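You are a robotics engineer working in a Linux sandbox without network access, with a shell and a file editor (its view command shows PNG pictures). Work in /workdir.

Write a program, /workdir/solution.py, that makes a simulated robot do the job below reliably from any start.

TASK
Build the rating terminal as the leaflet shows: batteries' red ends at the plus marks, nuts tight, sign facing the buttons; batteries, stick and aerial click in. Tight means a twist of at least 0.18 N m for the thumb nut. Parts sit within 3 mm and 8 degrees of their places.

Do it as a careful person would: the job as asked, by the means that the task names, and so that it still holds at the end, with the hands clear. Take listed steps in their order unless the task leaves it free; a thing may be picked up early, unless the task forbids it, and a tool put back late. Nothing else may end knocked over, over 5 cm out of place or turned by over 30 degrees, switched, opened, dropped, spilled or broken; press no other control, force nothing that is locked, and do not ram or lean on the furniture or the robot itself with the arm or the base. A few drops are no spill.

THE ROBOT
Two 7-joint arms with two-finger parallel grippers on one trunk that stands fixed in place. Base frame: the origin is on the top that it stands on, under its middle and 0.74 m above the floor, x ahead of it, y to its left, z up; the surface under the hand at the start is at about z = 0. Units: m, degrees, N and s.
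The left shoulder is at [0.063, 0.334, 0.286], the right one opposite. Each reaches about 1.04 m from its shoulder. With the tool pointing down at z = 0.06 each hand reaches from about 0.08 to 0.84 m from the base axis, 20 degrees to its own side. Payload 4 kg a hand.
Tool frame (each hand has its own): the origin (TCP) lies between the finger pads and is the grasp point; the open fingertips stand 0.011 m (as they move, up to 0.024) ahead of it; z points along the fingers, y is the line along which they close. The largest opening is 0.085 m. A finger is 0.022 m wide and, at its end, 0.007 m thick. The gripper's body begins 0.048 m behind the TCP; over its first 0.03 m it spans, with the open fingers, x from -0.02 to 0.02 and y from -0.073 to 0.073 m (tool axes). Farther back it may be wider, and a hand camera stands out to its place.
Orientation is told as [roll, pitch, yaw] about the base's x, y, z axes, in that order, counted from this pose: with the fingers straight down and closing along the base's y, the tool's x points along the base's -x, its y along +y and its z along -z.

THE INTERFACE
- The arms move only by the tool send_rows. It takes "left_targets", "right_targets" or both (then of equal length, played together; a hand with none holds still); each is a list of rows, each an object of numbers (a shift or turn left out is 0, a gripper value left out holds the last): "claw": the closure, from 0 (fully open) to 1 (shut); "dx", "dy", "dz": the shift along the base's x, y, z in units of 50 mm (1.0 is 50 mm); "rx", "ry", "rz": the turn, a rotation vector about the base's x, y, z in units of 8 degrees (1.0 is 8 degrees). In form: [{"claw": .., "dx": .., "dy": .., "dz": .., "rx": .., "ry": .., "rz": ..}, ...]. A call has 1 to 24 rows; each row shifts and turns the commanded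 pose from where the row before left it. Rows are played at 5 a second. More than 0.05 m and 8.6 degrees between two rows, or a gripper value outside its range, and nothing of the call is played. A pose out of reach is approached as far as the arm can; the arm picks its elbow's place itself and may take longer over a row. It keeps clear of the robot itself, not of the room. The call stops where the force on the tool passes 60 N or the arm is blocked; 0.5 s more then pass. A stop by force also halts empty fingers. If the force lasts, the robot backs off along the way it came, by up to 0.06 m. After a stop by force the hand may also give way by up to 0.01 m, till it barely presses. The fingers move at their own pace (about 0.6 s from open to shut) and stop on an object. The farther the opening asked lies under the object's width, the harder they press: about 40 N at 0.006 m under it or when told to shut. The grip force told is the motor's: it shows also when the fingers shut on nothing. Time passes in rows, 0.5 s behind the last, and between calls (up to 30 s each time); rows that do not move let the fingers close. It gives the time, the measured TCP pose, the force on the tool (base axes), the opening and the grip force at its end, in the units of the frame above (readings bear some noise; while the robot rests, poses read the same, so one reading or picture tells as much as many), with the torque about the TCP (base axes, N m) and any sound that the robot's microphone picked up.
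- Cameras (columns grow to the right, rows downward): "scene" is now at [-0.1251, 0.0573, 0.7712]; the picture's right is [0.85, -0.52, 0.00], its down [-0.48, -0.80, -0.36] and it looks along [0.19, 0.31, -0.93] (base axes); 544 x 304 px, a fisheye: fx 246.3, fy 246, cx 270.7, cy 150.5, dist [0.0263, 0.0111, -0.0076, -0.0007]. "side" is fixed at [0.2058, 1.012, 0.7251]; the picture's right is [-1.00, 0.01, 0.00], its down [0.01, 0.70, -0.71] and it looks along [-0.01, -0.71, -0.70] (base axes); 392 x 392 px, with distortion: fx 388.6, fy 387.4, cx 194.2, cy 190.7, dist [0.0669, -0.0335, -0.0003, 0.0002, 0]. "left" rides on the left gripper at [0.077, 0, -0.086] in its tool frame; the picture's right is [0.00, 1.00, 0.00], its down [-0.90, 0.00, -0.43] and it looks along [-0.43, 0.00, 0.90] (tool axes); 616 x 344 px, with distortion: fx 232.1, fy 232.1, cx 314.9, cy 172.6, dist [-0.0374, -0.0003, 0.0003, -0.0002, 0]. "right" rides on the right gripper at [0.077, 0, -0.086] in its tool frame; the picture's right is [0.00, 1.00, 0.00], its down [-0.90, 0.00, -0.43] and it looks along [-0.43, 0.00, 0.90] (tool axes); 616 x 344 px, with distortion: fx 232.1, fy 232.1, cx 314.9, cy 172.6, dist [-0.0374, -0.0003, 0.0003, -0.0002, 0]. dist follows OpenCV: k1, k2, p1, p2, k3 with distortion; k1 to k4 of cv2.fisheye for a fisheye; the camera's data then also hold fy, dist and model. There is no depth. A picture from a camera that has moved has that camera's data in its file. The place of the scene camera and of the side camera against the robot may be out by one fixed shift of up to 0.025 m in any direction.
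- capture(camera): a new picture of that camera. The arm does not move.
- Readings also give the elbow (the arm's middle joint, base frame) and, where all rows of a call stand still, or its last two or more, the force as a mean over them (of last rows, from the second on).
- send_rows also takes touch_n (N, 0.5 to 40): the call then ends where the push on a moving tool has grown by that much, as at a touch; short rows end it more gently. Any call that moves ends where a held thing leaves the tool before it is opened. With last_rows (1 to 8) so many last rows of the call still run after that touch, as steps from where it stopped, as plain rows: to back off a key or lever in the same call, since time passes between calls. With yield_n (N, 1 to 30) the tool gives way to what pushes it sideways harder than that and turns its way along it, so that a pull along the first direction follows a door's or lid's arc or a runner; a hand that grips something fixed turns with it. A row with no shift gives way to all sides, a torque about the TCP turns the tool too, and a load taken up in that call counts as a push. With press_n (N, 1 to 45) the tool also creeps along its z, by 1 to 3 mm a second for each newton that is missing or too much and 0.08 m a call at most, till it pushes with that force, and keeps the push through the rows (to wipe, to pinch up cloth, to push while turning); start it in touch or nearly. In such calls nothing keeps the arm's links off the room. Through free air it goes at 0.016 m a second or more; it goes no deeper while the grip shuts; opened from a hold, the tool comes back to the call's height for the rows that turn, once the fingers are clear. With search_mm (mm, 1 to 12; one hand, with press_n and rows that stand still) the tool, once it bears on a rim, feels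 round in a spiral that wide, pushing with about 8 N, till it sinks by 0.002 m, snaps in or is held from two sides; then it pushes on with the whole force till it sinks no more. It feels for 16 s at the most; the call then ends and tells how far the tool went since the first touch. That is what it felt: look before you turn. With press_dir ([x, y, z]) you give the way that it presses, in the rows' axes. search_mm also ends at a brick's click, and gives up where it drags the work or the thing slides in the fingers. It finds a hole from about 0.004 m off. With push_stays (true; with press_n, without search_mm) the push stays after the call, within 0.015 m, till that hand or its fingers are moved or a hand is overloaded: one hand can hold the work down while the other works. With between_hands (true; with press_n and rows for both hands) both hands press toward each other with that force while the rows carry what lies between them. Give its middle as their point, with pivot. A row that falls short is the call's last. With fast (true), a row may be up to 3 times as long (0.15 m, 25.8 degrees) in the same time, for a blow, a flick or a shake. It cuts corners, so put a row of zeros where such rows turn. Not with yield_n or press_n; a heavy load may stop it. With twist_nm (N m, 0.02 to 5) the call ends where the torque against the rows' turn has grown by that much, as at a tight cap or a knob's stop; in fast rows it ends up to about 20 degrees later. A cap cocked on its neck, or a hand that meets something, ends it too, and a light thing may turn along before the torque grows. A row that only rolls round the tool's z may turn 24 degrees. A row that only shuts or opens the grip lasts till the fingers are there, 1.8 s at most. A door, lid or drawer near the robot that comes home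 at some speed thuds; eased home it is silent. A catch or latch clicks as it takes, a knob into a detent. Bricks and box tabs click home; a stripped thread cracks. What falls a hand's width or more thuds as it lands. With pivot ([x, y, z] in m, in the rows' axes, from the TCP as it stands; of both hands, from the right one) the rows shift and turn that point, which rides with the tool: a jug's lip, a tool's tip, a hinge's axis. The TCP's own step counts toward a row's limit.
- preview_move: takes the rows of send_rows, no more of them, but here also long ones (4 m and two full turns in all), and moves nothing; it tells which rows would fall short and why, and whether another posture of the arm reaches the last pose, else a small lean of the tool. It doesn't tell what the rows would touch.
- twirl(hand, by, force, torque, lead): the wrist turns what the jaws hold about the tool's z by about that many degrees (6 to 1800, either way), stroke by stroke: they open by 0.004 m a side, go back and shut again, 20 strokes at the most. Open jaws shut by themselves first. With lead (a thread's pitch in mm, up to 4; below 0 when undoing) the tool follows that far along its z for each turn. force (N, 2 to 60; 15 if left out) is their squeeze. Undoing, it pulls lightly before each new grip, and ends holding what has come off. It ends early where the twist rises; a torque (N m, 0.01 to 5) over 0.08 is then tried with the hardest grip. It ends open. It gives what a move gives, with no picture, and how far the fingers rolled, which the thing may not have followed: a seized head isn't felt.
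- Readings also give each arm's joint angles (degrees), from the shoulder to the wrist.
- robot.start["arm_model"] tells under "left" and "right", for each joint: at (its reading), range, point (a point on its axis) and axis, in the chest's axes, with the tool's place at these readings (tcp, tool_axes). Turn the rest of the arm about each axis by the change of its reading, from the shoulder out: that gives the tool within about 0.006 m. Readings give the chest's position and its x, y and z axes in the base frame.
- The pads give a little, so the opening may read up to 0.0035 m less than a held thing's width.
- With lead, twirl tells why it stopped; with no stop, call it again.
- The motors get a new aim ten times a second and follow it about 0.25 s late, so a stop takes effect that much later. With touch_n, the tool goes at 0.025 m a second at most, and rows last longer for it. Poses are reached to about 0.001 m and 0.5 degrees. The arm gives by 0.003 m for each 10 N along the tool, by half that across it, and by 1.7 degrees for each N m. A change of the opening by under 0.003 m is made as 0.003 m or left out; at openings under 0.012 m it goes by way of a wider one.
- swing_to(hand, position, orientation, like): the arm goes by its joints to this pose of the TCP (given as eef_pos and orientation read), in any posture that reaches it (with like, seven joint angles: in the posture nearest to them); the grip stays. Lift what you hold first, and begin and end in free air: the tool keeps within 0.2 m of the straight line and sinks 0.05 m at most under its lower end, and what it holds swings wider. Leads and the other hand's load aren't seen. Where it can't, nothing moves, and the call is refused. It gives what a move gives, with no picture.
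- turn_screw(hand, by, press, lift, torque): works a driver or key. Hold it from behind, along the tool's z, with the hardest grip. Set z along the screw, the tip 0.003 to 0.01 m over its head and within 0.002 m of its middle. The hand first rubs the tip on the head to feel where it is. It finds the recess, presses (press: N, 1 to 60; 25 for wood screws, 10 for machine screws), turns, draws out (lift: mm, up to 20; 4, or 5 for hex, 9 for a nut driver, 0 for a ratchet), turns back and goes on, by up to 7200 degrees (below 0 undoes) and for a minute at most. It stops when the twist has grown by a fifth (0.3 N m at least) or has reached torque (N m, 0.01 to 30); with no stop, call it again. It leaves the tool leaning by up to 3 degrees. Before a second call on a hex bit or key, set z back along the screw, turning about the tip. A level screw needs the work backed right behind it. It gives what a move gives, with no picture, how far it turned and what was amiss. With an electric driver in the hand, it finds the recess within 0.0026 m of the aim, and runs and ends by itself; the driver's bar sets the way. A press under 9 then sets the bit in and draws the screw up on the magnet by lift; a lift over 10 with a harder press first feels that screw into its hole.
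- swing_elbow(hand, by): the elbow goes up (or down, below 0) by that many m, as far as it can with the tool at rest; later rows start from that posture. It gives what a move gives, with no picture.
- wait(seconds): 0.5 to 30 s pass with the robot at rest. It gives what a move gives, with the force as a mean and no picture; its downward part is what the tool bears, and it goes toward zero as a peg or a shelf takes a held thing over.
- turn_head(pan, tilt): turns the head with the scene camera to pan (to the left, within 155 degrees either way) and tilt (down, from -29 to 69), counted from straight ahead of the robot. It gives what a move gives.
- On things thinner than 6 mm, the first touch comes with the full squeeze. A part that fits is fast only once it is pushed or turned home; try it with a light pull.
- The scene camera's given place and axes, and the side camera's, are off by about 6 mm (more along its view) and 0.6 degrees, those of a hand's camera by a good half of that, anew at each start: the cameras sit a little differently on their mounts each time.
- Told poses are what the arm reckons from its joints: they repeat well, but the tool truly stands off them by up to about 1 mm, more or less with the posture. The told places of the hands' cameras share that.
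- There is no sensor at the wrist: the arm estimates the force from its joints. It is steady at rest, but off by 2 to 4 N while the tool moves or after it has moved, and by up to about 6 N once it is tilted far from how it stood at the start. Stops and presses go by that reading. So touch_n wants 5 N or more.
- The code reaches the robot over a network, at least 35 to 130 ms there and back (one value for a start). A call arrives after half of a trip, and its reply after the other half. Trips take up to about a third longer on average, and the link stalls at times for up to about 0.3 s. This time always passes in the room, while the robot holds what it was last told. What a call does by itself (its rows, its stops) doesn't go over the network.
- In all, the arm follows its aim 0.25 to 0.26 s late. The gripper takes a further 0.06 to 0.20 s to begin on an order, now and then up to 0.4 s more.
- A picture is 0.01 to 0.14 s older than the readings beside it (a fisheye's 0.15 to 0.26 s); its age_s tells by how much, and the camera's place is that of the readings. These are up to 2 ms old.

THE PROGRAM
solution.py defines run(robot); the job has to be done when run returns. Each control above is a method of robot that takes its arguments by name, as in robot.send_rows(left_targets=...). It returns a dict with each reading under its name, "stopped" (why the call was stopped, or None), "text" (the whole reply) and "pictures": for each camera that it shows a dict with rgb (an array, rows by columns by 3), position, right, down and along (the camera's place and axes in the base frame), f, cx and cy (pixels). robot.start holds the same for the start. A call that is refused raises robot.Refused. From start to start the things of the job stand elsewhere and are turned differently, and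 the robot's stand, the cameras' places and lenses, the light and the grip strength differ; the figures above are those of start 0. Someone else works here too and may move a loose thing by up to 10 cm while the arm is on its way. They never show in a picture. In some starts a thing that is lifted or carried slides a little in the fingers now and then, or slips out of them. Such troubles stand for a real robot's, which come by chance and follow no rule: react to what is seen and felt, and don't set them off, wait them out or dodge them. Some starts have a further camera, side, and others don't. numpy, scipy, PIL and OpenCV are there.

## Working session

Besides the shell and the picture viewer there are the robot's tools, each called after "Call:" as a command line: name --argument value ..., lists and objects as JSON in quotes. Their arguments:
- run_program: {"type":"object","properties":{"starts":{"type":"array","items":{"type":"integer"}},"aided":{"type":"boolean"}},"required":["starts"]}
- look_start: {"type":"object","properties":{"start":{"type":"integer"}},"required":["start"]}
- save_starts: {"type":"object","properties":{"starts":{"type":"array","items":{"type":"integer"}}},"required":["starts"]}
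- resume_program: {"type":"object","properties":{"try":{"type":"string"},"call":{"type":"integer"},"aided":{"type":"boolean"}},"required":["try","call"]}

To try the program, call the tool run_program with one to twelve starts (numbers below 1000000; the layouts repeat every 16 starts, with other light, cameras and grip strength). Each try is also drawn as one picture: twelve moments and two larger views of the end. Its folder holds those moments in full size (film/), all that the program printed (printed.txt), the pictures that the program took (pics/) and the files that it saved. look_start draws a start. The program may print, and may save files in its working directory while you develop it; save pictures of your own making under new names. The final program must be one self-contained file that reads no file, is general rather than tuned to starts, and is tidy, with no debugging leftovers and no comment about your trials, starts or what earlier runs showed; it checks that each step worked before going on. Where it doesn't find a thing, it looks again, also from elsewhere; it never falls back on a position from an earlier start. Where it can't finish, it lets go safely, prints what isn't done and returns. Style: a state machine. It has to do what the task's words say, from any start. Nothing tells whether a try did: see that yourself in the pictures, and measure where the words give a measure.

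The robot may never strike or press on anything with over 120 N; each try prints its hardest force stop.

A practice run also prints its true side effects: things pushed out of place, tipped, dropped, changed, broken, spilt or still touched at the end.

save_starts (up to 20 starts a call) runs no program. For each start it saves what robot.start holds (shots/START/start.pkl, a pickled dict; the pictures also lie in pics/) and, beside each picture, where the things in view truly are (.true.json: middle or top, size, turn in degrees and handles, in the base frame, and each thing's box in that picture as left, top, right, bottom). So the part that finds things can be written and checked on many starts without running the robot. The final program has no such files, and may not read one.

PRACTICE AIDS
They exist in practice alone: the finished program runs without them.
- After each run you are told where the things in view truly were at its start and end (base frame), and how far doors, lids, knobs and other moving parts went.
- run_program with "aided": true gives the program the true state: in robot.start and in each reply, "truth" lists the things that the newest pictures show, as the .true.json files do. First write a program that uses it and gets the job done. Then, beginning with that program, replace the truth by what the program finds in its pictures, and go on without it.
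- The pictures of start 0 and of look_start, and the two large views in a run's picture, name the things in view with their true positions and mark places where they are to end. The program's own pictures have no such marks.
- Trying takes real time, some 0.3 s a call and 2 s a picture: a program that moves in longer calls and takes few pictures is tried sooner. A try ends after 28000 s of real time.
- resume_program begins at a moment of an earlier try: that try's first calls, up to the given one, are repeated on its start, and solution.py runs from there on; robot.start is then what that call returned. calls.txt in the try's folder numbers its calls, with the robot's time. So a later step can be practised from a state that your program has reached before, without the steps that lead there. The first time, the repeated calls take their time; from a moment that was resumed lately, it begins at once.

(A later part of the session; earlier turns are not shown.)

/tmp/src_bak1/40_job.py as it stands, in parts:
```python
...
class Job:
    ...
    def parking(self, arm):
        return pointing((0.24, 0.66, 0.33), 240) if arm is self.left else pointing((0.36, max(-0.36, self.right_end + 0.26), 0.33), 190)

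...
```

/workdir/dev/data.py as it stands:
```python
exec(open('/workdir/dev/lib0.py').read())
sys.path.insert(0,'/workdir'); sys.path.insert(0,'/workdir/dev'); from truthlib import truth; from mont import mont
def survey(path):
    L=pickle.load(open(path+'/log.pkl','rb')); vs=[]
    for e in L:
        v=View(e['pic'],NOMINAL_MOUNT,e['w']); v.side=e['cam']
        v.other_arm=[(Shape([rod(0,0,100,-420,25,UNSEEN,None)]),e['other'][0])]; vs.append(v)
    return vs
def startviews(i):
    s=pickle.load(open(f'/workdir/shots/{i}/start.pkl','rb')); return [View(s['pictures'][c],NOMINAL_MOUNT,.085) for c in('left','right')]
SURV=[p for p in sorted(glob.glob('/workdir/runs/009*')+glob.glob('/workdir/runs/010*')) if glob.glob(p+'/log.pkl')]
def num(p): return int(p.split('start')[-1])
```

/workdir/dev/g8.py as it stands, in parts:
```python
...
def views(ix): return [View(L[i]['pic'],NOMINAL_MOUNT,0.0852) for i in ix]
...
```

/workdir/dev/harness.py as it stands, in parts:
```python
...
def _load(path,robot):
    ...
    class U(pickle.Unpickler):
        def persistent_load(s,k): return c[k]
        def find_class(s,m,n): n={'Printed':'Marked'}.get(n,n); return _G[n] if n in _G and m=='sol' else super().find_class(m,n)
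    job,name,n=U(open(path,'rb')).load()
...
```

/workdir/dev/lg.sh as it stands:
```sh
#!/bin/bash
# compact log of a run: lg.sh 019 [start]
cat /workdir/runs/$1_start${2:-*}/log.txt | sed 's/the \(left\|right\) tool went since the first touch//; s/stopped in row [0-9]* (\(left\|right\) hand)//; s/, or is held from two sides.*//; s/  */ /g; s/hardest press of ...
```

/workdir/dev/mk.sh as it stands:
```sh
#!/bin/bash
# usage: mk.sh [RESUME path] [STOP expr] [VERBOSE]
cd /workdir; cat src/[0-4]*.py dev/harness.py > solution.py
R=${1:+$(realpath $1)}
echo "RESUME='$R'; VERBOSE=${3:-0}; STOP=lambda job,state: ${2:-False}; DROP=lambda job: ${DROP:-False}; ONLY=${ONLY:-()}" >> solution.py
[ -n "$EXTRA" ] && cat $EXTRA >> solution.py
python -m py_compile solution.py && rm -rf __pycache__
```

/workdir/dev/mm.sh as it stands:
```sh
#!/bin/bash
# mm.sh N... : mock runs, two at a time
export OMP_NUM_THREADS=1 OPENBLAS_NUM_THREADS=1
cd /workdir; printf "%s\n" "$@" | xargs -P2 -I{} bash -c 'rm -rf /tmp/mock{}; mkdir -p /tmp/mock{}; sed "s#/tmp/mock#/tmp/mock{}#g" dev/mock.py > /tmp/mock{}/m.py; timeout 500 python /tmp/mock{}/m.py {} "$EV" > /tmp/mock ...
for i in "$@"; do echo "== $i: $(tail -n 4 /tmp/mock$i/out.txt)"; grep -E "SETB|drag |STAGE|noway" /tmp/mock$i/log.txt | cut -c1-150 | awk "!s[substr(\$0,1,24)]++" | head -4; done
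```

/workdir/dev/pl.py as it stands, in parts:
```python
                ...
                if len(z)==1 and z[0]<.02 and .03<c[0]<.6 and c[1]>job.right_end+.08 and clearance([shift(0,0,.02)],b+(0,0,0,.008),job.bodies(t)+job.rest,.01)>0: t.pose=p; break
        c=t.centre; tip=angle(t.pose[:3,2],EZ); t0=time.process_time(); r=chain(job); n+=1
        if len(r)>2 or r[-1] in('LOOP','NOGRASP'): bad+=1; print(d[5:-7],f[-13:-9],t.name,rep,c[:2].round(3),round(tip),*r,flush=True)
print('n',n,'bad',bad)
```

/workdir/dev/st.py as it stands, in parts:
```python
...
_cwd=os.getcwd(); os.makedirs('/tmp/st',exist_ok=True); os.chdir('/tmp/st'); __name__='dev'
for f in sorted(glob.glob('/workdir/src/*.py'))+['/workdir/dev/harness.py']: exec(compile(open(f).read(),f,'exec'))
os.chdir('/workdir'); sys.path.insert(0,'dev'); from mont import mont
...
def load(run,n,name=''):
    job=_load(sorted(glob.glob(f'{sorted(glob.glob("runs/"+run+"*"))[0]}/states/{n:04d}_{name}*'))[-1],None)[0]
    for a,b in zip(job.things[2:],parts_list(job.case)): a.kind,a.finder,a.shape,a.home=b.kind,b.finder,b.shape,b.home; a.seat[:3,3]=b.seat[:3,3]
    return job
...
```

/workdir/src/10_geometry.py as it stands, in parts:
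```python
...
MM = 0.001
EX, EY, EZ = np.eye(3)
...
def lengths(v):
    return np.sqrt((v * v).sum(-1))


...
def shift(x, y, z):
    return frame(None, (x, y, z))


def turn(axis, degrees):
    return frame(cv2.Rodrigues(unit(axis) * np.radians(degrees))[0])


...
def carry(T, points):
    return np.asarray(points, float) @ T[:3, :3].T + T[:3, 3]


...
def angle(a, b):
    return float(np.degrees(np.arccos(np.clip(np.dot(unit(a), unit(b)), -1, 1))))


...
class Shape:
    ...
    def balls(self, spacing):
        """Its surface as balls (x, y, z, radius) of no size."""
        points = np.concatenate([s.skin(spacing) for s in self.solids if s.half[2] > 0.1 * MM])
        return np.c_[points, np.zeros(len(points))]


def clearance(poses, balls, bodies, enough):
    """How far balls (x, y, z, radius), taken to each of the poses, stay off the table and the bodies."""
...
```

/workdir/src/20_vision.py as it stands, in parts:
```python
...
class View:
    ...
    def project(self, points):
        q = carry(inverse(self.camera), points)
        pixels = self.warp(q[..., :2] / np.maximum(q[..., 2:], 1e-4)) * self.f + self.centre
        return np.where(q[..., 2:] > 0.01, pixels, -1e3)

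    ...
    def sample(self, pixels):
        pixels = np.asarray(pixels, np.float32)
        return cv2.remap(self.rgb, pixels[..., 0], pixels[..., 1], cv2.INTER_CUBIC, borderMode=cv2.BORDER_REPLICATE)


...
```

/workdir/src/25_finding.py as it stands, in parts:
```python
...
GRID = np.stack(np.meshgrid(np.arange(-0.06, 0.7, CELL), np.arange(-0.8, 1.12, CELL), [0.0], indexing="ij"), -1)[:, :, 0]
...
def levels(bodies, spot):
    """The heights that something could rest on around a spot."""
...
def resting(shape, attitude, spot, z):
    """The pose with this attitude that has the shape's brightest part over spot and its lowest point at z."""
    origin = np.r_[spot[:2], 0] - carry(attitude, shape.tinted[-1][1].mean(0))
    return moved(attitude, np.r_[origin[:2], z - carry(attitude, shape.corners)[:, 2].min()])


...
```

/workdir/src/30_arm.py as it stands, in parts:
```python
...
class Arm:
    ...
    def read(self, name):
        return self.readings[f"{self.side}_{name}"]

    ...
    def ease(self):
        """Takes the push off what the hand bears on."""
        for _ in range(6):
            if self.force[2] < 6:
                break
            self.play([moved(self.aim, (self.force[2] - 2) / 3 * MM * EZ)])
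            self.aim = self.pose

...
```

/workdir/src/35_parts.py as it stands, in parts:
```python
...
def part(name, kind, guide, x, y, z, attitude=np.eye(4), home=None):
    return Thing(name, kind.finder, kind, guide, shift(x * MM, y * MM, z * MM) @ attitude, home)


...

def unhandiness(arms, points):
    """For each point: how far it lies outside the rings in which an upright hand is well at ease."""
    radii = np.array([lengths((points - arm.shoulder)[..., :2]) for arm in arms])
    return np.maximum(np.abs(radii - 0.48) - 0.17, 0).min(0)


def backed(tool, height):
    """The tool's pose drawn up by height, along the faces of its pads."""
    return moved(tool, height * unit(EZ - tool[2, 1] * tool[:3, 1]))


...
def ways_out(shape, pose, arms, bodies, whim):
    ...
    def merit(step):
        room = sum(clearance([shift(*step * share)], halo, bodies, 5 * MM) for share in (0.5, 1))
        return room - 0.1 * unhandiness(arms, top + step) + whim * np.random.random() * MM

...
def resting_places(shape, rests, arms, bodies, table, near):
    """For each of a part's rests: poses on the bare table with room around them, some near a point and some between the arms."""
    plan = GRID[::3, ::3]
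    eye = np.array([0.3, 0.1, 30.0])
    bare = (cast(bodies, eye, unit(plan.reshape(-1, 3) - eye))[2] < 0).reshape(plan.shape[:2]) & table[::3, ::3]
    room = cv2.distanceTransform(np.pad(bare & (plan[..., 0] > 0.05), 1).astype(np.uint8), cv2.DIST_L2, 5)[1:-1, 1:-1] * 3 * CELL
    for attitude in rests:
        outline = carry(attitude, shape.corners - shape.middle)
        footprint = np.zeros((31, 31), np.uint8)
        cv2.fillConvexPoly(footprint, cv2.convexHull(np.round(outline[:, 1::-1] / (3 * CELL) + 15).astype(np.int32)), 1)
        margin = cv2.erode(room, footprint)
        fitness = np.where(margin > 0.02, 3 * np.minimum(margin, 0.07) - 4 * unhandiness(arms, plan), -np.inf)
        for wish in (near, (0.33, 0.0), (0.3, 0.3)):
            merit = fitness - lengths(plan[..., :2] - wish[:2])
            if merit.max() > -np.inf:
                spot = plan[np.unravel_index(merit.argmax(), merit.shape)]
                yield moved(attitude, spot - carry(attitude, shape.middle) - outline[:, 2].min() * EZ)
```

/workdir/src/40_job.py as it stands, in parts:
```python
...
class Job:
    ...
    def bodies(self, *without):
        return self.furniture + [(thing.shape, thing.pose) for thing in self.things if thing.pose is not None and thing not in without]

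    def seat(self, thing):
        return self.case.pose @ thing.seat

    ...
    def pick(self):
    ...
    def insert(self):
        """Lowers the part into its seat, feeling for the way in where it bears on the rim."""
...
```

```bash
cd /workdir; python - <<'E'
import sys; sys.path.insert(0,'dev'); from ed import *
sub('/workdir/dev/harness.py',"n={'Printed':'Marked'}.get(n,n); return","n={'Printed':'Marked'}.get(n,n); return Exception if n=='Refused' else")
E
cat > /tmp/pl.sh <<'E'
#!/bin/bash
cd /workdir; export OMP_NUM_THREADS=1 OPENBLAS_NUM_THREADS=1; python dev/pl.py 0 2 $1 > /tmp/o0 2>&1 & python dev/pl.py 1 2 $1 > /tmp/o1 2>&1; wait; cut -c1-${W:-170} /tmp/o0 /tmp/o1
E
cp /tmp/pl.sh dev/pl.sh; chmod +x dev/pl.sh; time dev/pl.sh 6
```

```text
042_start68 0459 thumb nut 0 [ 0.33 -0.11] 0 r10>[0.16 0.23]t90 r3>[0.16 0.23]t90 r3>[0.16 0.23]t90 r4>[ 0.48 -0.13]t90 r3>[ 0.48 -0.13]t90 r3>[ 0.48 -0.13]t90 r4>[ 0.48 
042_start68 0459 thumb nut 2 [ 0.31 -0.17] 0 r10>[0.16 0.23]t90 r2>[ 0.48 -0.13]t90 r3>[ 0.48 -0.13]t90 r3>[0.16 0.23]t90 r3>[0.16 0.23]t90 r4>[0.16 0.23]t90 r4>[ 0.48 -0
n 342 bad 2
n 366 bad 0
real	0m17.826s
user	0m32.102s
sys	0m0.234s
```

```bash
cd /workdir; python - <<'E'
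import sys; sys.path.insert(0,'dev'); from ed import *
cut('35','def unhandiness','def backed','''def unhandiness(arm, points):
    """For each point: how far it lies outside the region in which an arm's upright hand is well at ease."""
    own, other, parked = (lengths((points - spot)[..., :2]) for spot in (arm.shoulder, arm.other.shoulder, arm.other.parking[:3, 3]))
    return np.maximum(np.max([0.31 - own, own - 0.65, 0.22 - other, 0.28 - parked], 0), 0)


''')
sub('35','0.1 * unhandiness(arms, top + step)','0.1 * min(unhandiness(arm, top + step) for arm in arms)')
sub('35','''    """For each of a part's rests: poses on the bare table with room around them, some near a point and some between the arms."""
    plan = GRID[::3, ::3]
''','''    """For each of a part's rests: poses on the bare table with room around them, near a point and between the arms."""
    plan = GRID[::3, ::3]
    for_one, for_both = np.sort([unhandiness(arm, plan) for arm in arms], axis=0)
''')
sub('35','''        fitness = np.where(margin > 0.02, 3 * np.minimum(margin, 0.07) - 4 * unhandiness(arms, plan), -np.inf)
        for wish in (near, (0.33, 0.0), (0.3, 0.3)):
            merit = fitness - lengths(plan[..., :2] - wish[:2])
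''','''        fitness = np.where(margin > 0.02, 3 * np.minimum(margin, 0.07), -np.inf)
        for wish, unhandy in ((near, for_one), ((0.33, 0.0), for_one), ((0.3, 0.3), for_one), ((0.33, 0.1), 2 * for_both)):
            merit = fitness - 4 * unhandy - lengths(plan[..., :2] - wish[:2])
''')
sub('/workdir/dev/pl.py',"        c=t.centre; tip=","""        if os.environ.get('D') and isinstance(t.finder,Small):
            for _ in range(80):
                u=rng.uniform(0,1); c=carry(p0,t.shape.middle)*u+job.seat(t)[:3,3]*(1-u)+rng.normal(size=3)*.05; z=levels(job.bodies(t),c)
                ways=[w for w in t.finder.ways if not w[2] and (min(abs(angle(w[0][:3,2],EZ)-a) for a in (0,90,101,180))<1.5)]; att=turn(EZ,rng.uniform(0,15))@ways[rng.integers(len(ways))][0]
                p=resting(t.shape,att,c,z[0]); b=t.shape.balls(.006); b[:,:3]=carry(p,b[:,:3])
                if len(z)==1 and z[0]<.02 and .03<c[0]<.6 and c[1]>job.right_end+.08 and clearance([shift(0,0,.02)],b+(0,0,0,.004),job.bodies(t)+job.rest,.01)>0: t.pose=p; break
        c=t.centre; tip=""")
sub('/workdir/dev/pl.py',"len(r)>2 or","len(r)>int(os.environ.get('L',2)) or")
E
time dev/pl.sh 6; time D=1 L=4 dev/pl.sh 2
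```

```text
n 342 bad 0
n 366 bad 0
038_start60 0437 teal button 1 [0.2  0.24] 101 NOGRASP
042_start64 0271 orange button 1 [0.17 0.3 ] 101 NOGRASP
042_start68 0236 red button 1 [0.18 0.29] 101 NOGRASP
042_start70 0266 orange button 0 [0.11 0.04] 101 NOGRASP
n 114 bad 4
042_start67 0320 teal button 1 [0.15 0.24] 101 NOGRASP
042_start67 0354 green button 1 [0.1  0.26] 101 NOGRASP
042_start71 0244 red button 1 [0.14 0.02] 101 NOGRASP
n 122 bad 3
real	0m15.985s
user	0m26.733s
sys	0m0.190s

real	2m16.015s
user	4m19.783s
sys	0m0.289s
```

```bash
cd /workdir; W=170 dev/lg.sh 042 67 | grep -v "twirl" | sed -n '325,350p'; for s in 70 71; do W=200 dev/lg.sh 042 $s | grep -B4 -A4 "no way there" | grep -v "fit#"; done
```

```text
 fit#658 guide q=0.91 d [-0. 0.1 -0. ] [ 0.1 -0. 0. ]
 fit#658 seat q=0.65 d [0.9 1.2 0.9] [-0.3 0.4 -0.6]
 #663 swing l [ -19. -7. -14. 140. -2. 47. -104.] [-1. -0. -1. -0. -0. 0. 0.] [ 0.3 0.2 -0.3]
 #664 swing l [ -6. -7. -2. 141. -0. 47. -107.] [-0. -0. 0. -0. -0. 0. 0.] [ 0.4 0.2 -0.2]
 fit#667 guide q=0.82 d [-0.5 -0.4 -0.3] [ 0.1 -0.1 -0.1]
 fit#667 seat q=0.76 d [-1.2 -0.3 3. ] [-0. -0.5 0. ]
 !! SETBACK the sign is not in its place
[667 t=1152.7] recover 
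[667 t=1152.7] approach sign 
 fit#683 guide q=0.94 d [ 0.5 0.2 -0.2] [0.1 0. 0.1]
 fit#683 seat q=0.81 d [-2.1 0.1 -0.3] [-0.4 -3. -0.1]
 cpu 9
[683 t=1172.8] inspect 
 fit#689 guide q=0.95 d [-0.2 1. -0.4] [ 0.1 0. -0. ]
 fit#689 seat q=0.94 d [-1.6 -0.5 -0.6] [-0.5 -3.5 0.1]
[689 t=1184.3] finish 
 #293 swing l [ -7. 16. 71. 94. -16. 81. 20.] [-2. -1. -3. -0. 1. -0. -1.] [-0.1 0.3 0.1]
 #297 preview(1) (row 8: the arm would meet the other arm; short by 0.035 m and 0.0 degrees; another postur [65.5, 39.1, -26.8, 88.4, 19.4, 56.9, -7.8]
 #300 swing l [ 72. 37. -15. 89. 11. 55. -1.] [-0. -0. -0. -0. 0. 0. -0.] [ 0.2 -0. 0.3]
 noway left 13 ways [ 0.13 -0.17 0.14] 90 -> [ 0.05 -0.17 0.09] 90 [ 0.53 54.39 -8.2 0.43 0.51 47.54 0.77 0.5 ] [ 72. 37. -16. 89. 11. 55. -1.]
 !! SETBACK the left arm has no way there
[301 t=410.0] recover 
 #304 swing l [ 0. 10. 0. 100. 0. 70. 0.] [-33. -0. 35. -7. -6. 9. 8.] [ 0.3 -0. 0.3]
[304 t=419.4] examine 
 #305 swing l [-19. 12. 53. 93. -9. 80. 13.] [-1. -0. -2. -0. 0. 0. -1.] [ 0.2 -0.2 -0.2]
 move left seat cost 1.0 tilt 15,15 open 40,40 [ 0.32 33.75 2.1 1.69]
 #309 swing l [ 80. 47. -5. 78. -3. 68. -22.] [-0. 0. -0. -0. 0. 0. -0.] [-0.2 0.5 -0.4]
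 #310 preview(1) (row 16: the arm would meet the other arm; short by 0.024 m and 0.0 degrees; another postu [79.7, 47.0, -5.1, 78.2, -2.5, 67.9, -22.5]
 noway left 8 ways [ 0.09 -0.16 0.09] 120 -> [ 0.09 -0.16 0.09] 45 [ 0.57 68.03 19.6 6.27 0.57 65.66 -37.86 10.15] [ 80. 47. -5. 78. -2. 68. -22.]
 !! SETBACK the left arm has no way there
 cpu 4
[311 t=409.8] recover 
 #314 swing l [ 0. 10. 0. 100. 0. 70. 0.] [-33. -0. 34. -7. -6. 9. 8.] [ 0. 0. -0.4]
[314 t=421.6] examine 
```

```bash
cd /workdir; time (for p in nut batt stick aerial; do P=$p D=1 L=5 dev/pl.sh 4; done) 2>&1 | cut -c1-230
```

```text
n 28 bad 0
n 32 bad 0
n 48 bad 0
n 48 bad 0
n 12 bad 0
n 16 bad 0
n 12 bad 0
n 16 bad 0
real	2m48.018s
user	4m48.921s
sys	0m0.954s
```

```bash
cd /workdir; grep -n -A6 "^BOARD" src/15_models.py | cut -c1-190; cat > /tmp/a.py <<'E'
exec(open('/workdir/dev/st.py').read())
ims=[]
for run in ('042_start66','042_start64'):
  for f in sorted(glob.glob(f'runs/{run}/states/*pick.pkl')):
    job=_load(f,None)[0]
    if job.part.name=='switch board':
        for v in job.views[-2:]:
            c=v.project(job.part.centre); ims.append(cv2.resize(cv2.getRectSubPix(v.rgb.astype(np.uint8)[:,:,::-1].copy(),(340,200),(float(np.clip(c[0],170,446)),float(np.clip(c[1],100,244)))),None,fx=2,fy=2,interpolation=cv2.INTER_CUBIC))
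        break
cv2.imwrite('v/t.png',np.vstack([np.hstack(ims[:2]),np.hstack(ims[2:4])]))
E
python /tmp/a.py; ls v | head -40 | tr '\n' ' '; python - <<'E'
import json,glob
j=json.load(open(sorted(glob.glob('/workdir/shots/2/pics/*true.json'))[0]))
for t in (j if isinstance(j,list) else j['things']):
    if 'board' in t['name'] or 'stick' in t['name']: print(t)
E
```

```text
a.png b.png c.png s0_left.png s0_right.png s0_scene.png s0_side.png scene_all.png side_0.png side_1.png t.png {'name': 'switch board', 'centre': [0.356, 0.427, 0.02], 'size': [0.236, 0.042, 0.012], 'yaw': -75.0, 'tilt': 0, 'foot_top_z': [0.014, 0.026], 'box': [418, 22, 606, 113]}
{'name': 'memory stick', 'centre': [0.391, -0.071, 0.025], 'size': [0.018, 0.009, 0.042], 'yaw': -90.0, 'tilt': 0, 'foot_top_z': [0.004, 0.046], 'box': [106, 94, 139, 105]}
```

View /workdir/v/t.png

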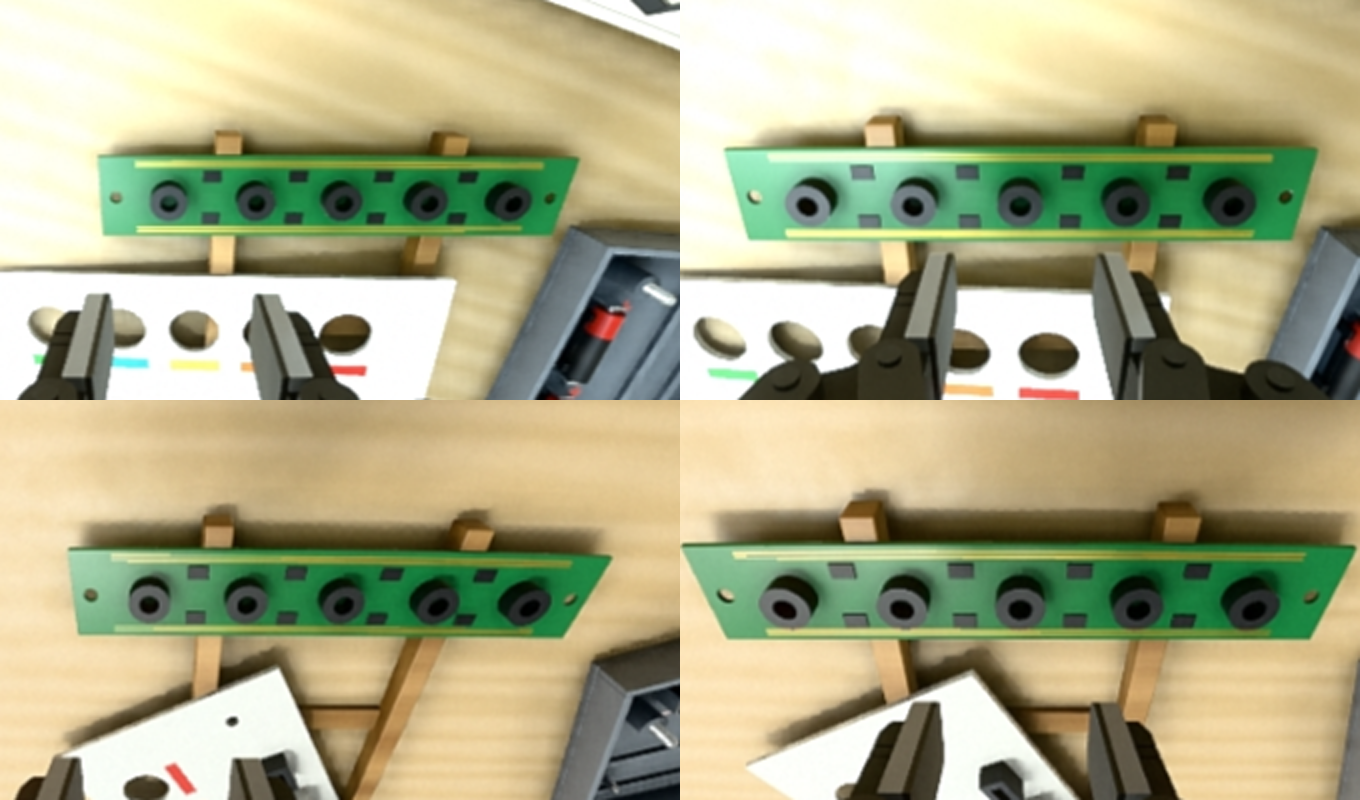

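```bash
cd /workdir; cat > /tmp/a.py <<'E'
exec(open('/workdir/dev/st.py').read())
ims=[]
for run in ('042_start66','042_start64','042_start70'):
  for f in sorted(glob.glob(f'runs/{run}/states/*pick.pkl')):
    job=_load(f,None)[0]
    if job.part.name=='switch board':
        v=job.views[-1]; x,y=np.meshgrid(np.arange(-122,122,.2),np.arange(24,-24,-.2)); P=np.stack([x,y,0*x+2],-1)*MM
        im=v.sample(v.project(carry(job.part.pose,P))).clip(0,255).astype(np.uint8)[:,:,::-1]; ims+=[im]
        break
cv2.imwrite('v/t.png',np.vstack(ims))
E
python /tmp/a.py
```

```text
(no output)
```

View /workdir/v/t.png

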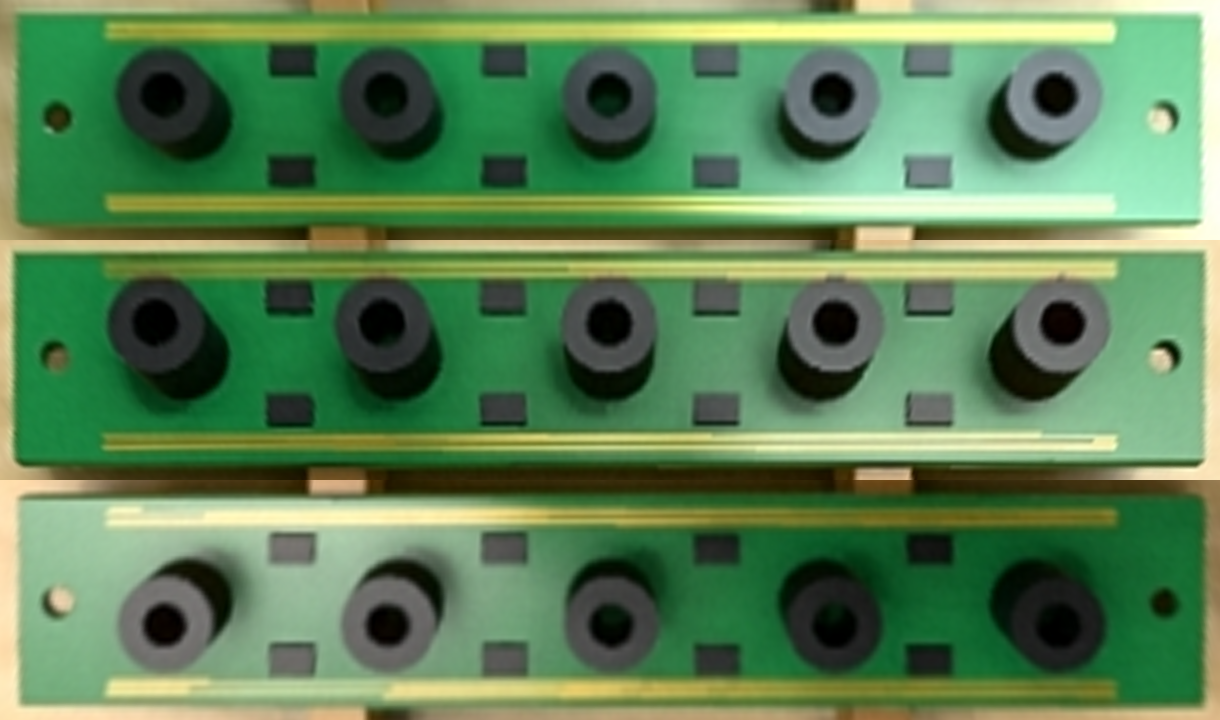

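```bash
cd /workdir; dev/mk.sh; dev/mm.sh 4 7 2>&1 | cut -c1-160; rm -rf runs/041_*/pics runs/041_*/film
```

```text
== 4: 
  !! SETBACK the sign is not in its place
     move left STAGE [350.96 255.22  35.8 ] cost 0.8 tilt 0,0 open 16,16 [  0.33  32.56 103.48   0.  ]
     move right STAGE [351.   255.31  35.8 ] cost 1.4 tilt 0,0 open 16,16 [ 0.67 72.72 25.5   0.  ]
== 7: Not done: sign (the sign is not in its place).
fitted 14 time 1179.4000000001088
     move left STAGE [396. 748.   0.] cost 0.1 tilt 0,0 open 30,30 [  0.49  38.6  -80.39   0.  ]
     drag left [ 54.99 -22.01] 26.0 room -0.048 0.022
     move right STAGE [384. 136.   7.] cost 1.7 tilt 15,15 open 38,38 [ 0.65 76.16  3.79  1.12]
  !! SETBACK the sign is not in its place
```

Call:
run_program --starts '[72,73,74,75,76,77,78,79,84]'

```text
start 72: the program ran to its end; ended at 1240 s after 694 calls; force stops 0; side effects: none; picture: runs/043_start72/film.png
truly, at the start (base frame, m): terminal case middle [0.245, 0.167, 0.022], turned -94.0 degrees; switch board middle [0.348, 0.507, 0.02], turned -86.0 degrees; face plate middle [0.174, 0.565, 0.023], turned 121.0 degrees; one-star button middle [0.202, -0.244, 0.015], turned 13.0 degrees; two-star button middle [0.102, -0.009, 0.015], turned 130.0 degrees; three-star button middle [0.354, -0.305, 0.015], turned -130.0 degrees; four-star button middle [0.23, -0.078, 0.02], turned -86.0 degrees; five-star button middle [0.07, -0.111, 0.015], turned -94.0 degrees; counter sign middle [0.398, -0.116, 0.05], turned -86.0 degrees; battery middle [0.245, -0.017, 0.019], turned -172.0 degrees; battery middle [0.124, 0.037, 0.007], turned 24.0 degrees; battery middle [0.466, -0.184, 0.007], turned -101.0 degrees; thumb nut middle [0.338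, -0.075, 0.019], turned -86.0 degrees; thumb nut middle [0.37, -0.156, 0.019], turned -164.0 degrees; memory stick middle [0.382, -0.027, 0.025], turned -86.0 degrees; aerial middle [0.394, -0.207, 0.052], turned -86.0 degrees
truly, at the end (base frame, m): terminal case middle [0.245, 0.167, 0.022], turned -94.0 degrees; switch board middle [0.211, 0.17, 0.018], turned -94.0 degrees; face plate middle [0.244, 0.167, 0.04], turned -94.0 degrees; one-star button middle [0.216, 0.253, 0.032], turned -23.0 degrees; two-star button middle [0.213, 0.212, 0.032], turned -174.0 degrees; three-star button middle [0.211, 0.17, 0.032], turned -59.0 degrees; four-star button middle [0.208, 0.128, 0.032], turned -75.0 degrees; five-star button middle [0.205, 0.086, 0.032], turned -68.0 degrees; counter sign middle [0.289, 0.165, 0.074], turned -94.0 degrees; battery middle [0.285, 0.232, 0.019], turned -95.0 degrees; battery middle [0.281, 0.165, 0.019], turned -93.0 degrees; battery middle [0.276, 0.098, 0.019], turned -94.0 degrees; thumb nut middle [0.288, 0.278, 0.041], turned -77.0 degrees; thumb nut middle [0.274, 0.052, 0.041], turned -80.0 degrees; memory stick middle [0.295, 0.231, 0.06], turned -94.0 degrees; aerial middle [0.286, 0.097, 0.078], turned -44.0 degrees
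The terminal is built.
fitted 15 time 1240.0

start 73: the program ran to its end; ended at 1307 s after 717 calls; force stops 0; side effects: none; picture: runs/043_start73/film.png
truly, at the start (base frame, m): terminal case middle [0.293, 0.235, 0.022], turned 85.0 degrees; switch board middle [0.345, 0.547, 0.02], turned -78.0 degrees; face plate middle [0.163, 0.565, 0.025], turned -169.0 degrees; one-star button middle [0.132, -0.146, 0.016], turned -33.0 degrees; two-star button middle [0.134, 0.033, 0.016], turned 163.0 degrees; three-star button middle [0.386, -0.266, 0.015], turned 64.0 degrees; four-star button middle [0.169, -0.025, 0.02], turned -91.0 degrees; five-star button middle [0.168, -0.075, 0.02], turned -91.0 degrees; counter sign middle [0.333, -0.077, 0.05], turned -91.0 degrees; battery middle [0.198, -0.243, 0.007], turned -153.0 degrees; battery middle [0.257, -0.187, 0.019], turned 174.0 degrees; battery middle [0.169, 0.142, 0.007], turned -20.0 degrees; thumb nut middle [0.277, -0.031, 0.019], turned -91.0 degrees; thumb nut middle [0.276, -0.121, 0.019], turned -91.0 degrees; memory stick middle [0.325, 0.013, 0.025], turned -91.0 degrees; aerial middle [0.322, -0.167, 0.052], turned -91.0 degrees
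truly, at the end (base frame, m): terminal case middle [0.292, 0.223, 0.022], turned 96.0 degrees; switch board middle [0.326, 0.227, 0.018], turned -84.0 degrees; face plate middle [0.293, 0.223, 0.04], turned 96.0 degrees; one-star button middle [0.335, 0.143, 0.032], turned 128.0 degrees; two-star button middle [0.331, 0.185, 0.032], turned -125.0 degrees; three-star button middle [0.326, 0.227, 0.032], turned 130.0 degrees; four-star button middle [0.322, 0.269, 0.032], turned -85.0 degrees; five-star button middle [0.318, 0.31, 0.032], turned 39.0 degrees; counter sign middle [0.247, 0.219, 0.074], turned 96.0 degrees; battery middle [0.257, 0.219, 0.019], turned 96.0 degrees; battery middle [0.25, 0.286, 0.019], turned 97.0 degrees; battery middle [0.264, 0.153, 0.019], turned 98.0 degrees; thumb nut middle [0.269, 0.107, 0.041], turned -55.0 degrees; thumb nut middle [0.245, 0.332, 0.041], turned -1.0 degrees; memory stick middle [0.255, 0.152, 0.06], turned 96.0 degrees; aerial middle [0.24, 0.285, 0.078], turned -55.0 degrees
The terminal is built.
fitted 15 time 1306.9

start 74: the program ran to its end; ended at 1270 s after 703 calls; force stops 0; side effects: none; picture: runs/043_start74/film.png
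truly, at the start (base frame, m): terminal case middle [0.227, 0.257, 0.022], turned 92.0 degrees; switch board middle [0.391, 0.559, 0.02], turned -91.0 degrees; face plate middle [0.201, 0.577, 0.024], turned -4.0 degrees; one-star button middle [0.084, -0.132, 0.015], turned -138.0 degrees; two-star button middle [0.153, 0.065, 0.02], turned -87.0 degrees; three-star button middle [0.096, -0.22, 0.015], turned -17.0 degrees; four-star button middle [0.155, 0.015, 0.02], turned -87.0 degrees; five-star button middle [0.158, -0.035, 0.02], turned -87.0 degrees; counter sign middle [0.323, -0.026, 0.05], turned -87.0 degrees; battery middle [0.274, -0.252, 0.007], turned -175.0 degrees; battery middle [0.07, -0.045, 0.007], turned 81.0 degrees; battery middle [0.271, -0.143, 0.019], turned 45.0 degrees; thumb nut middle [0.261, 0.05, 0.019], turned 58.0 degrees; thumb nut middle [0.259, -0.045, 0.019], turned 63.0 degrees; memory stick middle [0.308, 0.063, 0.025], turned -87.0 degrees; aerial middle [0.318, -0.117, 0.052], turned -87.0 degrees
truly, at the end (base frame, m): terminal case middle [0.282, 0.284, 0.022], turned 67.0 degrees; switch board middle [0.313, 0.271, 0.018], turned -113.0 degrees; face plate middle [0.282, 0.285, 0.04], turned 67.0 degrees; one-star button middle [0.281, 0.194, 0.032], turned -128.0 degrees; two-star button middle [0.297, 0.233, 0.032], turned -107.0 degrees; three-star button middle [0.313, 0.271, 0.032], turned -84.0 degrees; four-star button middle [0.329, 0.31, 0.032], turned -108.0 degrees; five-star button middle [0.346, 0.349, 0.032], turned 115.0 degrees; counter sign middle [0.239, 0.302, 0.074], turned 67.0 degrees; battery middle [0.248, 0.298, 0.019], turned 67.0 degrees; battery middle [0.274, 0.36, 0.019], turned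 68.0 degrees; battery middle [0.223, 0.237, 0.019], turned 67.0 degrees; thumb nut middle [0.292, 0.403, 0.041], turned -159.0 degrees; thumb nut middle [0.205, 0.194, 0.041], turned 40.0 degrees; memory stick middle [0.213, 0.241, 0.06], turned 67.0 degrees; aerial middle [0.266, 0.365, 0.078], turned 177.0 degrees
The terminal is built.
fitted 15 time 1270.2

start 75: the program ran to its end; ended at 1172 s after 659 calls; force stops 0; side effects: none; picture: runs/043_start75/film.png
truly, at the start (base frame, m): terminal case middle [0.269, 0.263, 0.022], turned -96.0 degrees; switch board middle [0.313, 0.621, 0.02], turned -77.0 degrees; face plate middle [0.117, 0.61, 0.024], turned -44.0 degrees; one-star button middle [0.215, -0.075, 0.02], turned -90.0 degrees; two-star button middle [0.09, 0.135, 0.015], turned -52.0 degrees; three-star button middle [0.146, -0.118, 0.015], turned 88.0 degrees; four-star button middle [0.215, 0.025, 0.02], turned -90.0 degrees; five-star button middle [0.074, 0.045, 0.015], turned 83.0 degrees; counter sign middle [0.38, -0.025, 0.05], turned -90.0 degrees; battery middle [0.42, -0.142, 0.013], turned 153.0 degrees; battery middle [0.437, -0.091, 0.007], turned -45.0 degrees; battery middle [0.308, -0.18, 0.007], turned 76.0 degrees; thumb nut middle [0.323, 0.02, 0.019], turned -90.0 degrees; thumb nut middle [0.301, -0.103, 0.019], turned 51.0 degrees; memory stick middle [0.37, 0.065, 0.025], turned -90.0 degrees; aerial middle [0.37, -0.115, 0.052], turned -90.0 degrees
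truly, at the end (base frame, m): terminal case middle [0.268, 0.264, 0.022], turned -96.0 degrees; face plate middle [0.268, 0.264, 0.04], turned -96.0 degrees; one-star button middle [0.244, 0.351, 0.032], turned 24.0 degrees; two-star button middle [0.239, 0.31, 0.032], turned 159.0 degrees; three-star button middle [0.234, 0.268, 0.032], turned -143.0 degrees; four-star button middle [0.23, 0.226, 0.032], turned -81.0 degrees; five-star button middle [0.226, 0.184, 0.032], turned 92.0 degrees; counter sign middle [0.312, 0.259, 0.073], turned -96.0 degrees; battery middle [0.303, 0.26, 0.019], turned -95.0 degrees; battery middle [0.296, 0.193, 0.019], turned -98.0 degrees; battery middle [0.311, 0.326, 0.019], turned -97.0 degrees; thumb nut middle [0.291, 0.147, 0.041], turned -103.0 degrees; thumb nut middle [0.315, 0.372, 0.041], turned 38.0 degrees; memory stick middle [0.321, 0.326, 0.06], turned -97.0 degrees; aerial middle [0.307, 0.192, 0.078], turned -52.0 degrees; plate rest middle [0.23, 0.601, 0.007], turned -77.0 degrees
The terminal is built.
fitted 15 time 1172.1

start 76: the program ran to its end; ended at 1270 s after 734 calls; force stops 0; side effects: none; picture: runs/043_start76/film.png
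truly, at the start (base frame, m): terminal case middle [0.255, 0.341, 0.022], turned 180.0 degrees; switch board middle [0.265, 0.623, 0.02], turned -91.0 degrees; face plate middle [0.097, 0.599, 0.024], turned -75.0 degrees; one-star button middle [0.215, 0.025, 0.02], turned -90.0 degrees; two-star button middle [0.205, 0.217, 0.015], turned -27.0 degrees; three-star button middle [0.121, -0.041, 0.015], turned 144.0 degrees; four-star button middle [0.135, 0.187, 0.015], turned -16.0 degrees; five-star button middle [0.035, 0.079, 0.015], turned -98.0 degrees; counter sign middle [0.38, 0.075, 0.05], turned -90.0 degrees; battery middle [0.253, -0.09, 0.007], turned 42.0 degrees; battery middle [0.425, 0.103, 0.007], turned 106.0 degrees; battery middle [0.441, -0.023, 0.007], turned 30.0 degrees; thumb nut middle [0.323, 0.095, 0.019], turned 21.0 degrees; thumb nut middle [0.306, -0.022, 0.019], turned 116.0 degrees; memory stick middle [0.37, 0.165, 0.025], turned -90.0 degrees; aerial middle [0.37, -0.015, 0.052], turned -90.0 degrees
truly, at the end (base frame, m): terminal case middle [0.306, 0.34, 0.022], turned -155.0 degrees; switch board middle [0.291, 0.371, 0.018], turned 25.0 degrees; face plate middle [0.306, 0.341, 0.04], turned -155.0 degrees; one-star button middle [0.367, 0.407, 0.032], turned -5.0 degrees; two-star button middle [0.329, 0.389, 0.032], turned -70.0 degrees; three-star button middle [0.291, 0.371, 0.032], turned -102.0 degrees; four-star button middle [0.253, 0.354, 0.032], turned 84.0 degrees; five-star button middle [0.215, 0.336, 0.032], turned 138.0 degrees; counter sign middle [0.325, 0.3, 0.074], turned -155.0 degrees; battery middle [0.382, 0.336, 0.021], turned -154.0 degrees; battery middle [0.26, 0.279, 0.019], turned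 -154.0 degrees; battery middle [0.321, 0.308, 0.019], turned -155.0 degrees; thumb nut middle [0.219, 0.26, 0.041], turned 46.0 degrees; thumb nut middle [0.423, 0.356, 0.041], turned 8.0 degrees; memory stick middle [0.386, 0.328, 0.06], turned -155.0 degrees; aerial middle [0.265, 0.271, 0.078], turned -65.0 degrees
The terminal is built.
fitted 15 time 1269.9

start 77: the program ran to its end; ended at 2218 s after 1317 calls; force stops 0; side effects: none; picture: runs/043_start77/film.png
truly, at the start (base frame, m): terminal case middle [0.281, 0.27, 0.022], turned -84.0 degrees; switch board middle [0.321, 0.583, 0.02], turned -98.0 degrees; face plate middle [0.195, 0.601, 0.024], turned -98.0 degrees; one-star button middle [0.233, -0.101, 0.02], turned -90.0 degrees; two-star button middle [0.064, 0.191, 0.015], turned -126.0 degrees; three-star button middle [0.122, -0.09, 0.015], turned -127.0 degrees; four-star button middle [0.234, -0.001, 0.02], turned -90.0 degrees; five-star button middle [0.043, 0.097, 0.015], turned -51.0 degrees; counter sign middle [0.398, -0.052, 0.05], turned -90.0 degrees; battery middle [0.471, 0.058, 0.007], turned 94.0 degrees; battery middle [0.158, -0.191, 0.007], turned -127.0 degrees; battery middle [0.152, 0.077, 0.007], turned -126.0 degrees; thumb nut middle [0.348, 0.086, 0.012], turned 179.0 degrees; thumb nut middle [0.341, -0.097, 0.019], turned -90.0 degrees; memory stick middle [0.389, 0.038, 0.025], turned -90.0 degrees; aerial middle [0.388, -0.142, 0.052], turned -90.0 degrees
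truly, at the end (base frame, m): terminal case middle [0.281, 0.272, 0.022], turned -84.0 degrees; switch board middle [0.247, 0.268, 0.018], turned -84.0 degrees; face plate middle [0.281, 0.271, 0.04], turned -84.0 degrees; one-star button middle [0.238, 0.352, 0.032], turned 37.0 degrees; two-star button middle [0.242, 0.31, 0.032], turned 151.0 degrees; three-star button middle [0.247, 0.268, 0.032], turned -91.0 degrees; four-star button middle [0.252, 0.226, 0.032], turned -99.0 degrees; five-star button middle [0.256, 0.185, 0.032], turned -75.0 degrees; counter sign middle [0.328, 0.276, 0.074], turned -83.0 degrees; battery middle [0.317, 0.276, 0.019], turned -82.0 degrees; battery middle [0.31, 0.343, 0.019], turned -84.0 degrees; battery middle [0.324, 0.209, 0.019], turned -83.0 degrees; thumb nut middle [0.33, 0.164, 0.041], turned 105.0 degrees; thumb nut middle [0.304, 0.388, 0.041], turned -52.0 degrees; memory stick middle [0.319, 0.343, 0.06], turned -84.0 degrees; aerial middle [0.334, 0.21, 0.078], turned -54.0 degrees
The terminal is built.
fitted 15 time 2217.9

start 78: the program ran to its end; ended at 1169 s after 911 calls; force stops 0; side effects: none; picture: runs/043_start78/film.png
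truly, at the start (base frame, m): terminal case middle [0.252, 0.167, 0.022], turned -91.0 degrees; switch board middle [0.362, 0.482, 0.02], turned -85.0 degrees; face plate middle [0.235, 0.471, 0.024], turned -85.0 degrees; one-star button middle [0.21, -0.26, 0.016], turned 8.0 degrees; two-star button middle [0.039, 0.121, 0.015], turned 122.0 degrees; three-star button middle [0.178, -0.323, 0.015], turned -170.0 degrees; four-star button middle [0.215, -0.075, 0.02], turned -90.0 degrees; five-star button middle [0.07, -0.128, 0.015], turned 123.0 degrees; counter sign middle [0.38, -0.125, 0.05], turned -90.0 degrees; battery middle [0.455, -0.133, 0.007], turned -131.0 degrees; battery middle [0.467, -0.08, 0.007], turned 67.0 degrees; battery middle [0.128, -0.093, 0.007], turned 104.0 degrees; thumb nut middle [0.317, -0.065, 0.019], turned 11.0 degrees; thumb nut middle [0.291, -0.214, 0.019], turned 92.0 degrees; memory stick middle [0.37, -0.035, 0.025], turned -90.0 degrees; aerial middle [0.37, -0.215, 0.052], turned -90.0 degrees
truly, at the end (base frame, m): terminal case middle [0.252, 0.167, 0.022], turned -91.0 degrees; switch board middle [0.362, 0.482, 0.02], turned -85.0 degrees; face plate middle [0.235, 0.471, 0.024], turned -85.0 degrees; one-star button middle [0.21, -0.26, 0.016], turned 8.0 degrees; two-star button middle [0.039, 0.121, 0.015], turned 122.0 degrees; three-star button middle [0.178, -0.323, 0.015], turned -170.0 degrees; four-star button middle [0.215, -0.075, 0.02], turned -90.0 degrees; five-star button middle [0.07, -0.128, 0.015], turned 123.0 degrees; counter sign middle [0.38, -0.125, 0.05], turned -90.0 degrees; battery middle [0.288, 0.167, 0.019], turned -92.0 degrees; battery middle [0.467, -0.08, 0.007], turned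 67.0 degrees; battery middle [0.289, 0.234, 0.019], turned -90.0 degrees; thumb nut middle [0.317, -0.065, 0.019], turned 11.0 degrees; thumb nut middle [0.291, -0.214, 0.019], turned 92.0 degrees; memory stick middle [0.37, -0.035, 0.025], turned -90.0 degrees; aerial middle [0.37, -0.215, 0.052], turned -90.0 degrees
Not done: battery, switch board, red button, orange button, yellow button, teal button, green button, face plate, thumb nut, thumb nut, memory stick, aerial, sign (the battery was not found).
fitted 2 time 1168.5

start 79: the program ran to its end; ended at 1126 s after 653 calls; force stops 0; side effects: none; picture: runs/043_start79/film.png
truly, at the start (base frame, m): terminal case middle [0.273, 0.259, 0.022], turned -86.0 degrees; switch board middle [0.383, 0.571, 0.02], turned -95.0 degrees; face plate middle [0.23, 0.583, 0.024], turned 85.0 degrees; one-star button middle [0.094, -0.006, 0.015], turned -46.0 degrees; two-star button middle [0.232, 0.062, 0.02], turned -91.0 degrees; three-star button middle [0.113, -0.105, 0.015], turned -22.0 degrees; four-star button middle [0.053, 0.117, 0.015], turned -28.0 degrees; five-star button middle [0.231, -0.038, 0.02], turned -91.0 degrees; counter sign middle [0.396, -0.039, 0.05], turned -91.0 degrees; battery middle [0.147, 0.14, 0.007], turned -147.0 degrees; battery middle [0.393, 0.233, 0.007], turned -17.0 degrees; battery middle [0.39, 0.175, 0.007], turned -48.0 degrees; thumb nut middle [0.34, 0.006, 0.019], turned -91.0 degrees; thumb nut middle [0.339, -0.084, 0.019], turned -91.0 degrees; memory stick middle [0.387, 0.051, 0.025], turned -91.0 degrees; aerial middle [0.386, -0.129, 0.052], turned -91.0 degrees
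truly, at the end (base frame, m): terminal case middle [0.272, 0.26, 0.022], turned -86.0 degrees; switch board middle [0.237, 0.257, 0.018], turned -86.0 degrees; face plate middle [0.271, 0.26, 0.04], turned -86.0 degrees; one-star button middle [0.232, 0.341, 0.032], turned 138.0 degrees; two-star button middle [0.234, 0.299, 0.032], turned -86.0 degrees; three-star button middle [0.237, 0.257, 0.032], turned 87.0 degrees; four-star button middle [0.24, 0.216, 0.032], turned -39.0 degrees; five-star button middle [0.243, 0.174, 0.032], turned -85.0 degrees; counter sign middle [0.317, 0.263, 0.074], turned -86.0 degrees; battery middle [0.307, 0.262, 0.019], turned -87.0 degrees; battery middle [0.303, 0.329, 0.019], turned -85.0 degrees; battery middle [0.312, 0.195, 0.019], turned -87.0 degrees; thumb nut middle [0.315, 0.149, 0.041], turned -113.0 degrees; thumb nut middle [0.3, 0.375, 0.041], turned -95.0 degrees; memory stick middle [0.312, 0.33, 0.06], turned -86.0 degrees; aerial middle [0.321, 0.196, 0.078], turned -57.0 degrees
The terminal is built.
fitted 15 time 1125.8

start 84: the program ran to its end; ended at 1406 s after 834 calls; force stops 0; side effects: none; picture: runs/043_start84/film.png
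truly, at the start (base frame, m): terminal case middle [0.305, 0.256, 0.022], turned -91.0 degrees; switch board middle [0.361, 0.526, 0.02], turned -87.0 degrees; face plate middle [0.206, 0.604, 0.022], turned 115.0 degrees; one-star button middle [0.042, 0.072, 0.015], turned -179.0 degrees; two-star button middle [0.105, 0.058, 0.015], turned -18.0 degrees; three-star button middle [0.131, -0.147, 0.015], turned 149.0 degrees; four-star button middle [0.215, 0.025, 0.02], turned -90.0 degrees; five-star button middle [0.215, -0.025, 0.02], turned -90.0 degrees; counter sign middle [0.38, -0.025, 0.05], turned -90.0 degrees; battery middle [0.129, 0.229, 0.007], turned 129.0 degrees; battery middle [0.321, -0.211, 0.007], turned 94.0 degrees; battery middle [0.275, 0.052, 0.019], turned 173.0 degrees; thumb nut middle [0.334, 0.05, 0.019], turned 5.0 degrees; thumb nut middle [0.333, -0.108, 0.019], turned 16.0 degrees; memory stick middle [0.37, 0.065, 0.025], turned -90.0 degrees; aerial middle [0.37, -0.115, 0.052], turned -90.0 degrees
truly, at the end (base frame, m): terminal case middle [0.305, 0.256, 0.022], turned -91.0 degrees; switch board middle [0.27, 0.256, 0.018], turned -91.0 degrees; face plate middle [0.304, 0.256, 0.04], turned -91.0 degrees; one-star button middle [0.271, 0.34, 0.032], turned -90.0 degrees; two-star button middle [0.271, 0.298, 0.032], turned -21.0 degrees; three-star button middle [0.27, 0.256, 0.032], turned 43.0 degrees; four-star button middle [0.27, 0.214, 0.032], turned -75.0 degrees; five-star button middle [0.269, 0.172, 0.032], turned -74.0 degrees; counter sign middle [0.35, 0.256, 0.074], turned -91.0 degrees; battery middle [0.34, 0.188, 0.019], turned -92.0 degrees; battery middle [0.341, 0.255, 0.019], turned -90.0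 degrees; battery middle [0.341, 0.322, 0.019], turned -90.0 degrees; thumb nut middle [0.339, 0.142, 0.041], turned -28.0 degrees; thumb nut middle [0.342, 0.368, 0.041], turned 61.0 degrees; memory stick middle [0.351, 0.323, 0.06], turned -91.0 degrees; aerial middle [0.349, 0.188, 0.078], turned -61.0 degrees
The terminal is built.
fitted 15 time 1406.4
```

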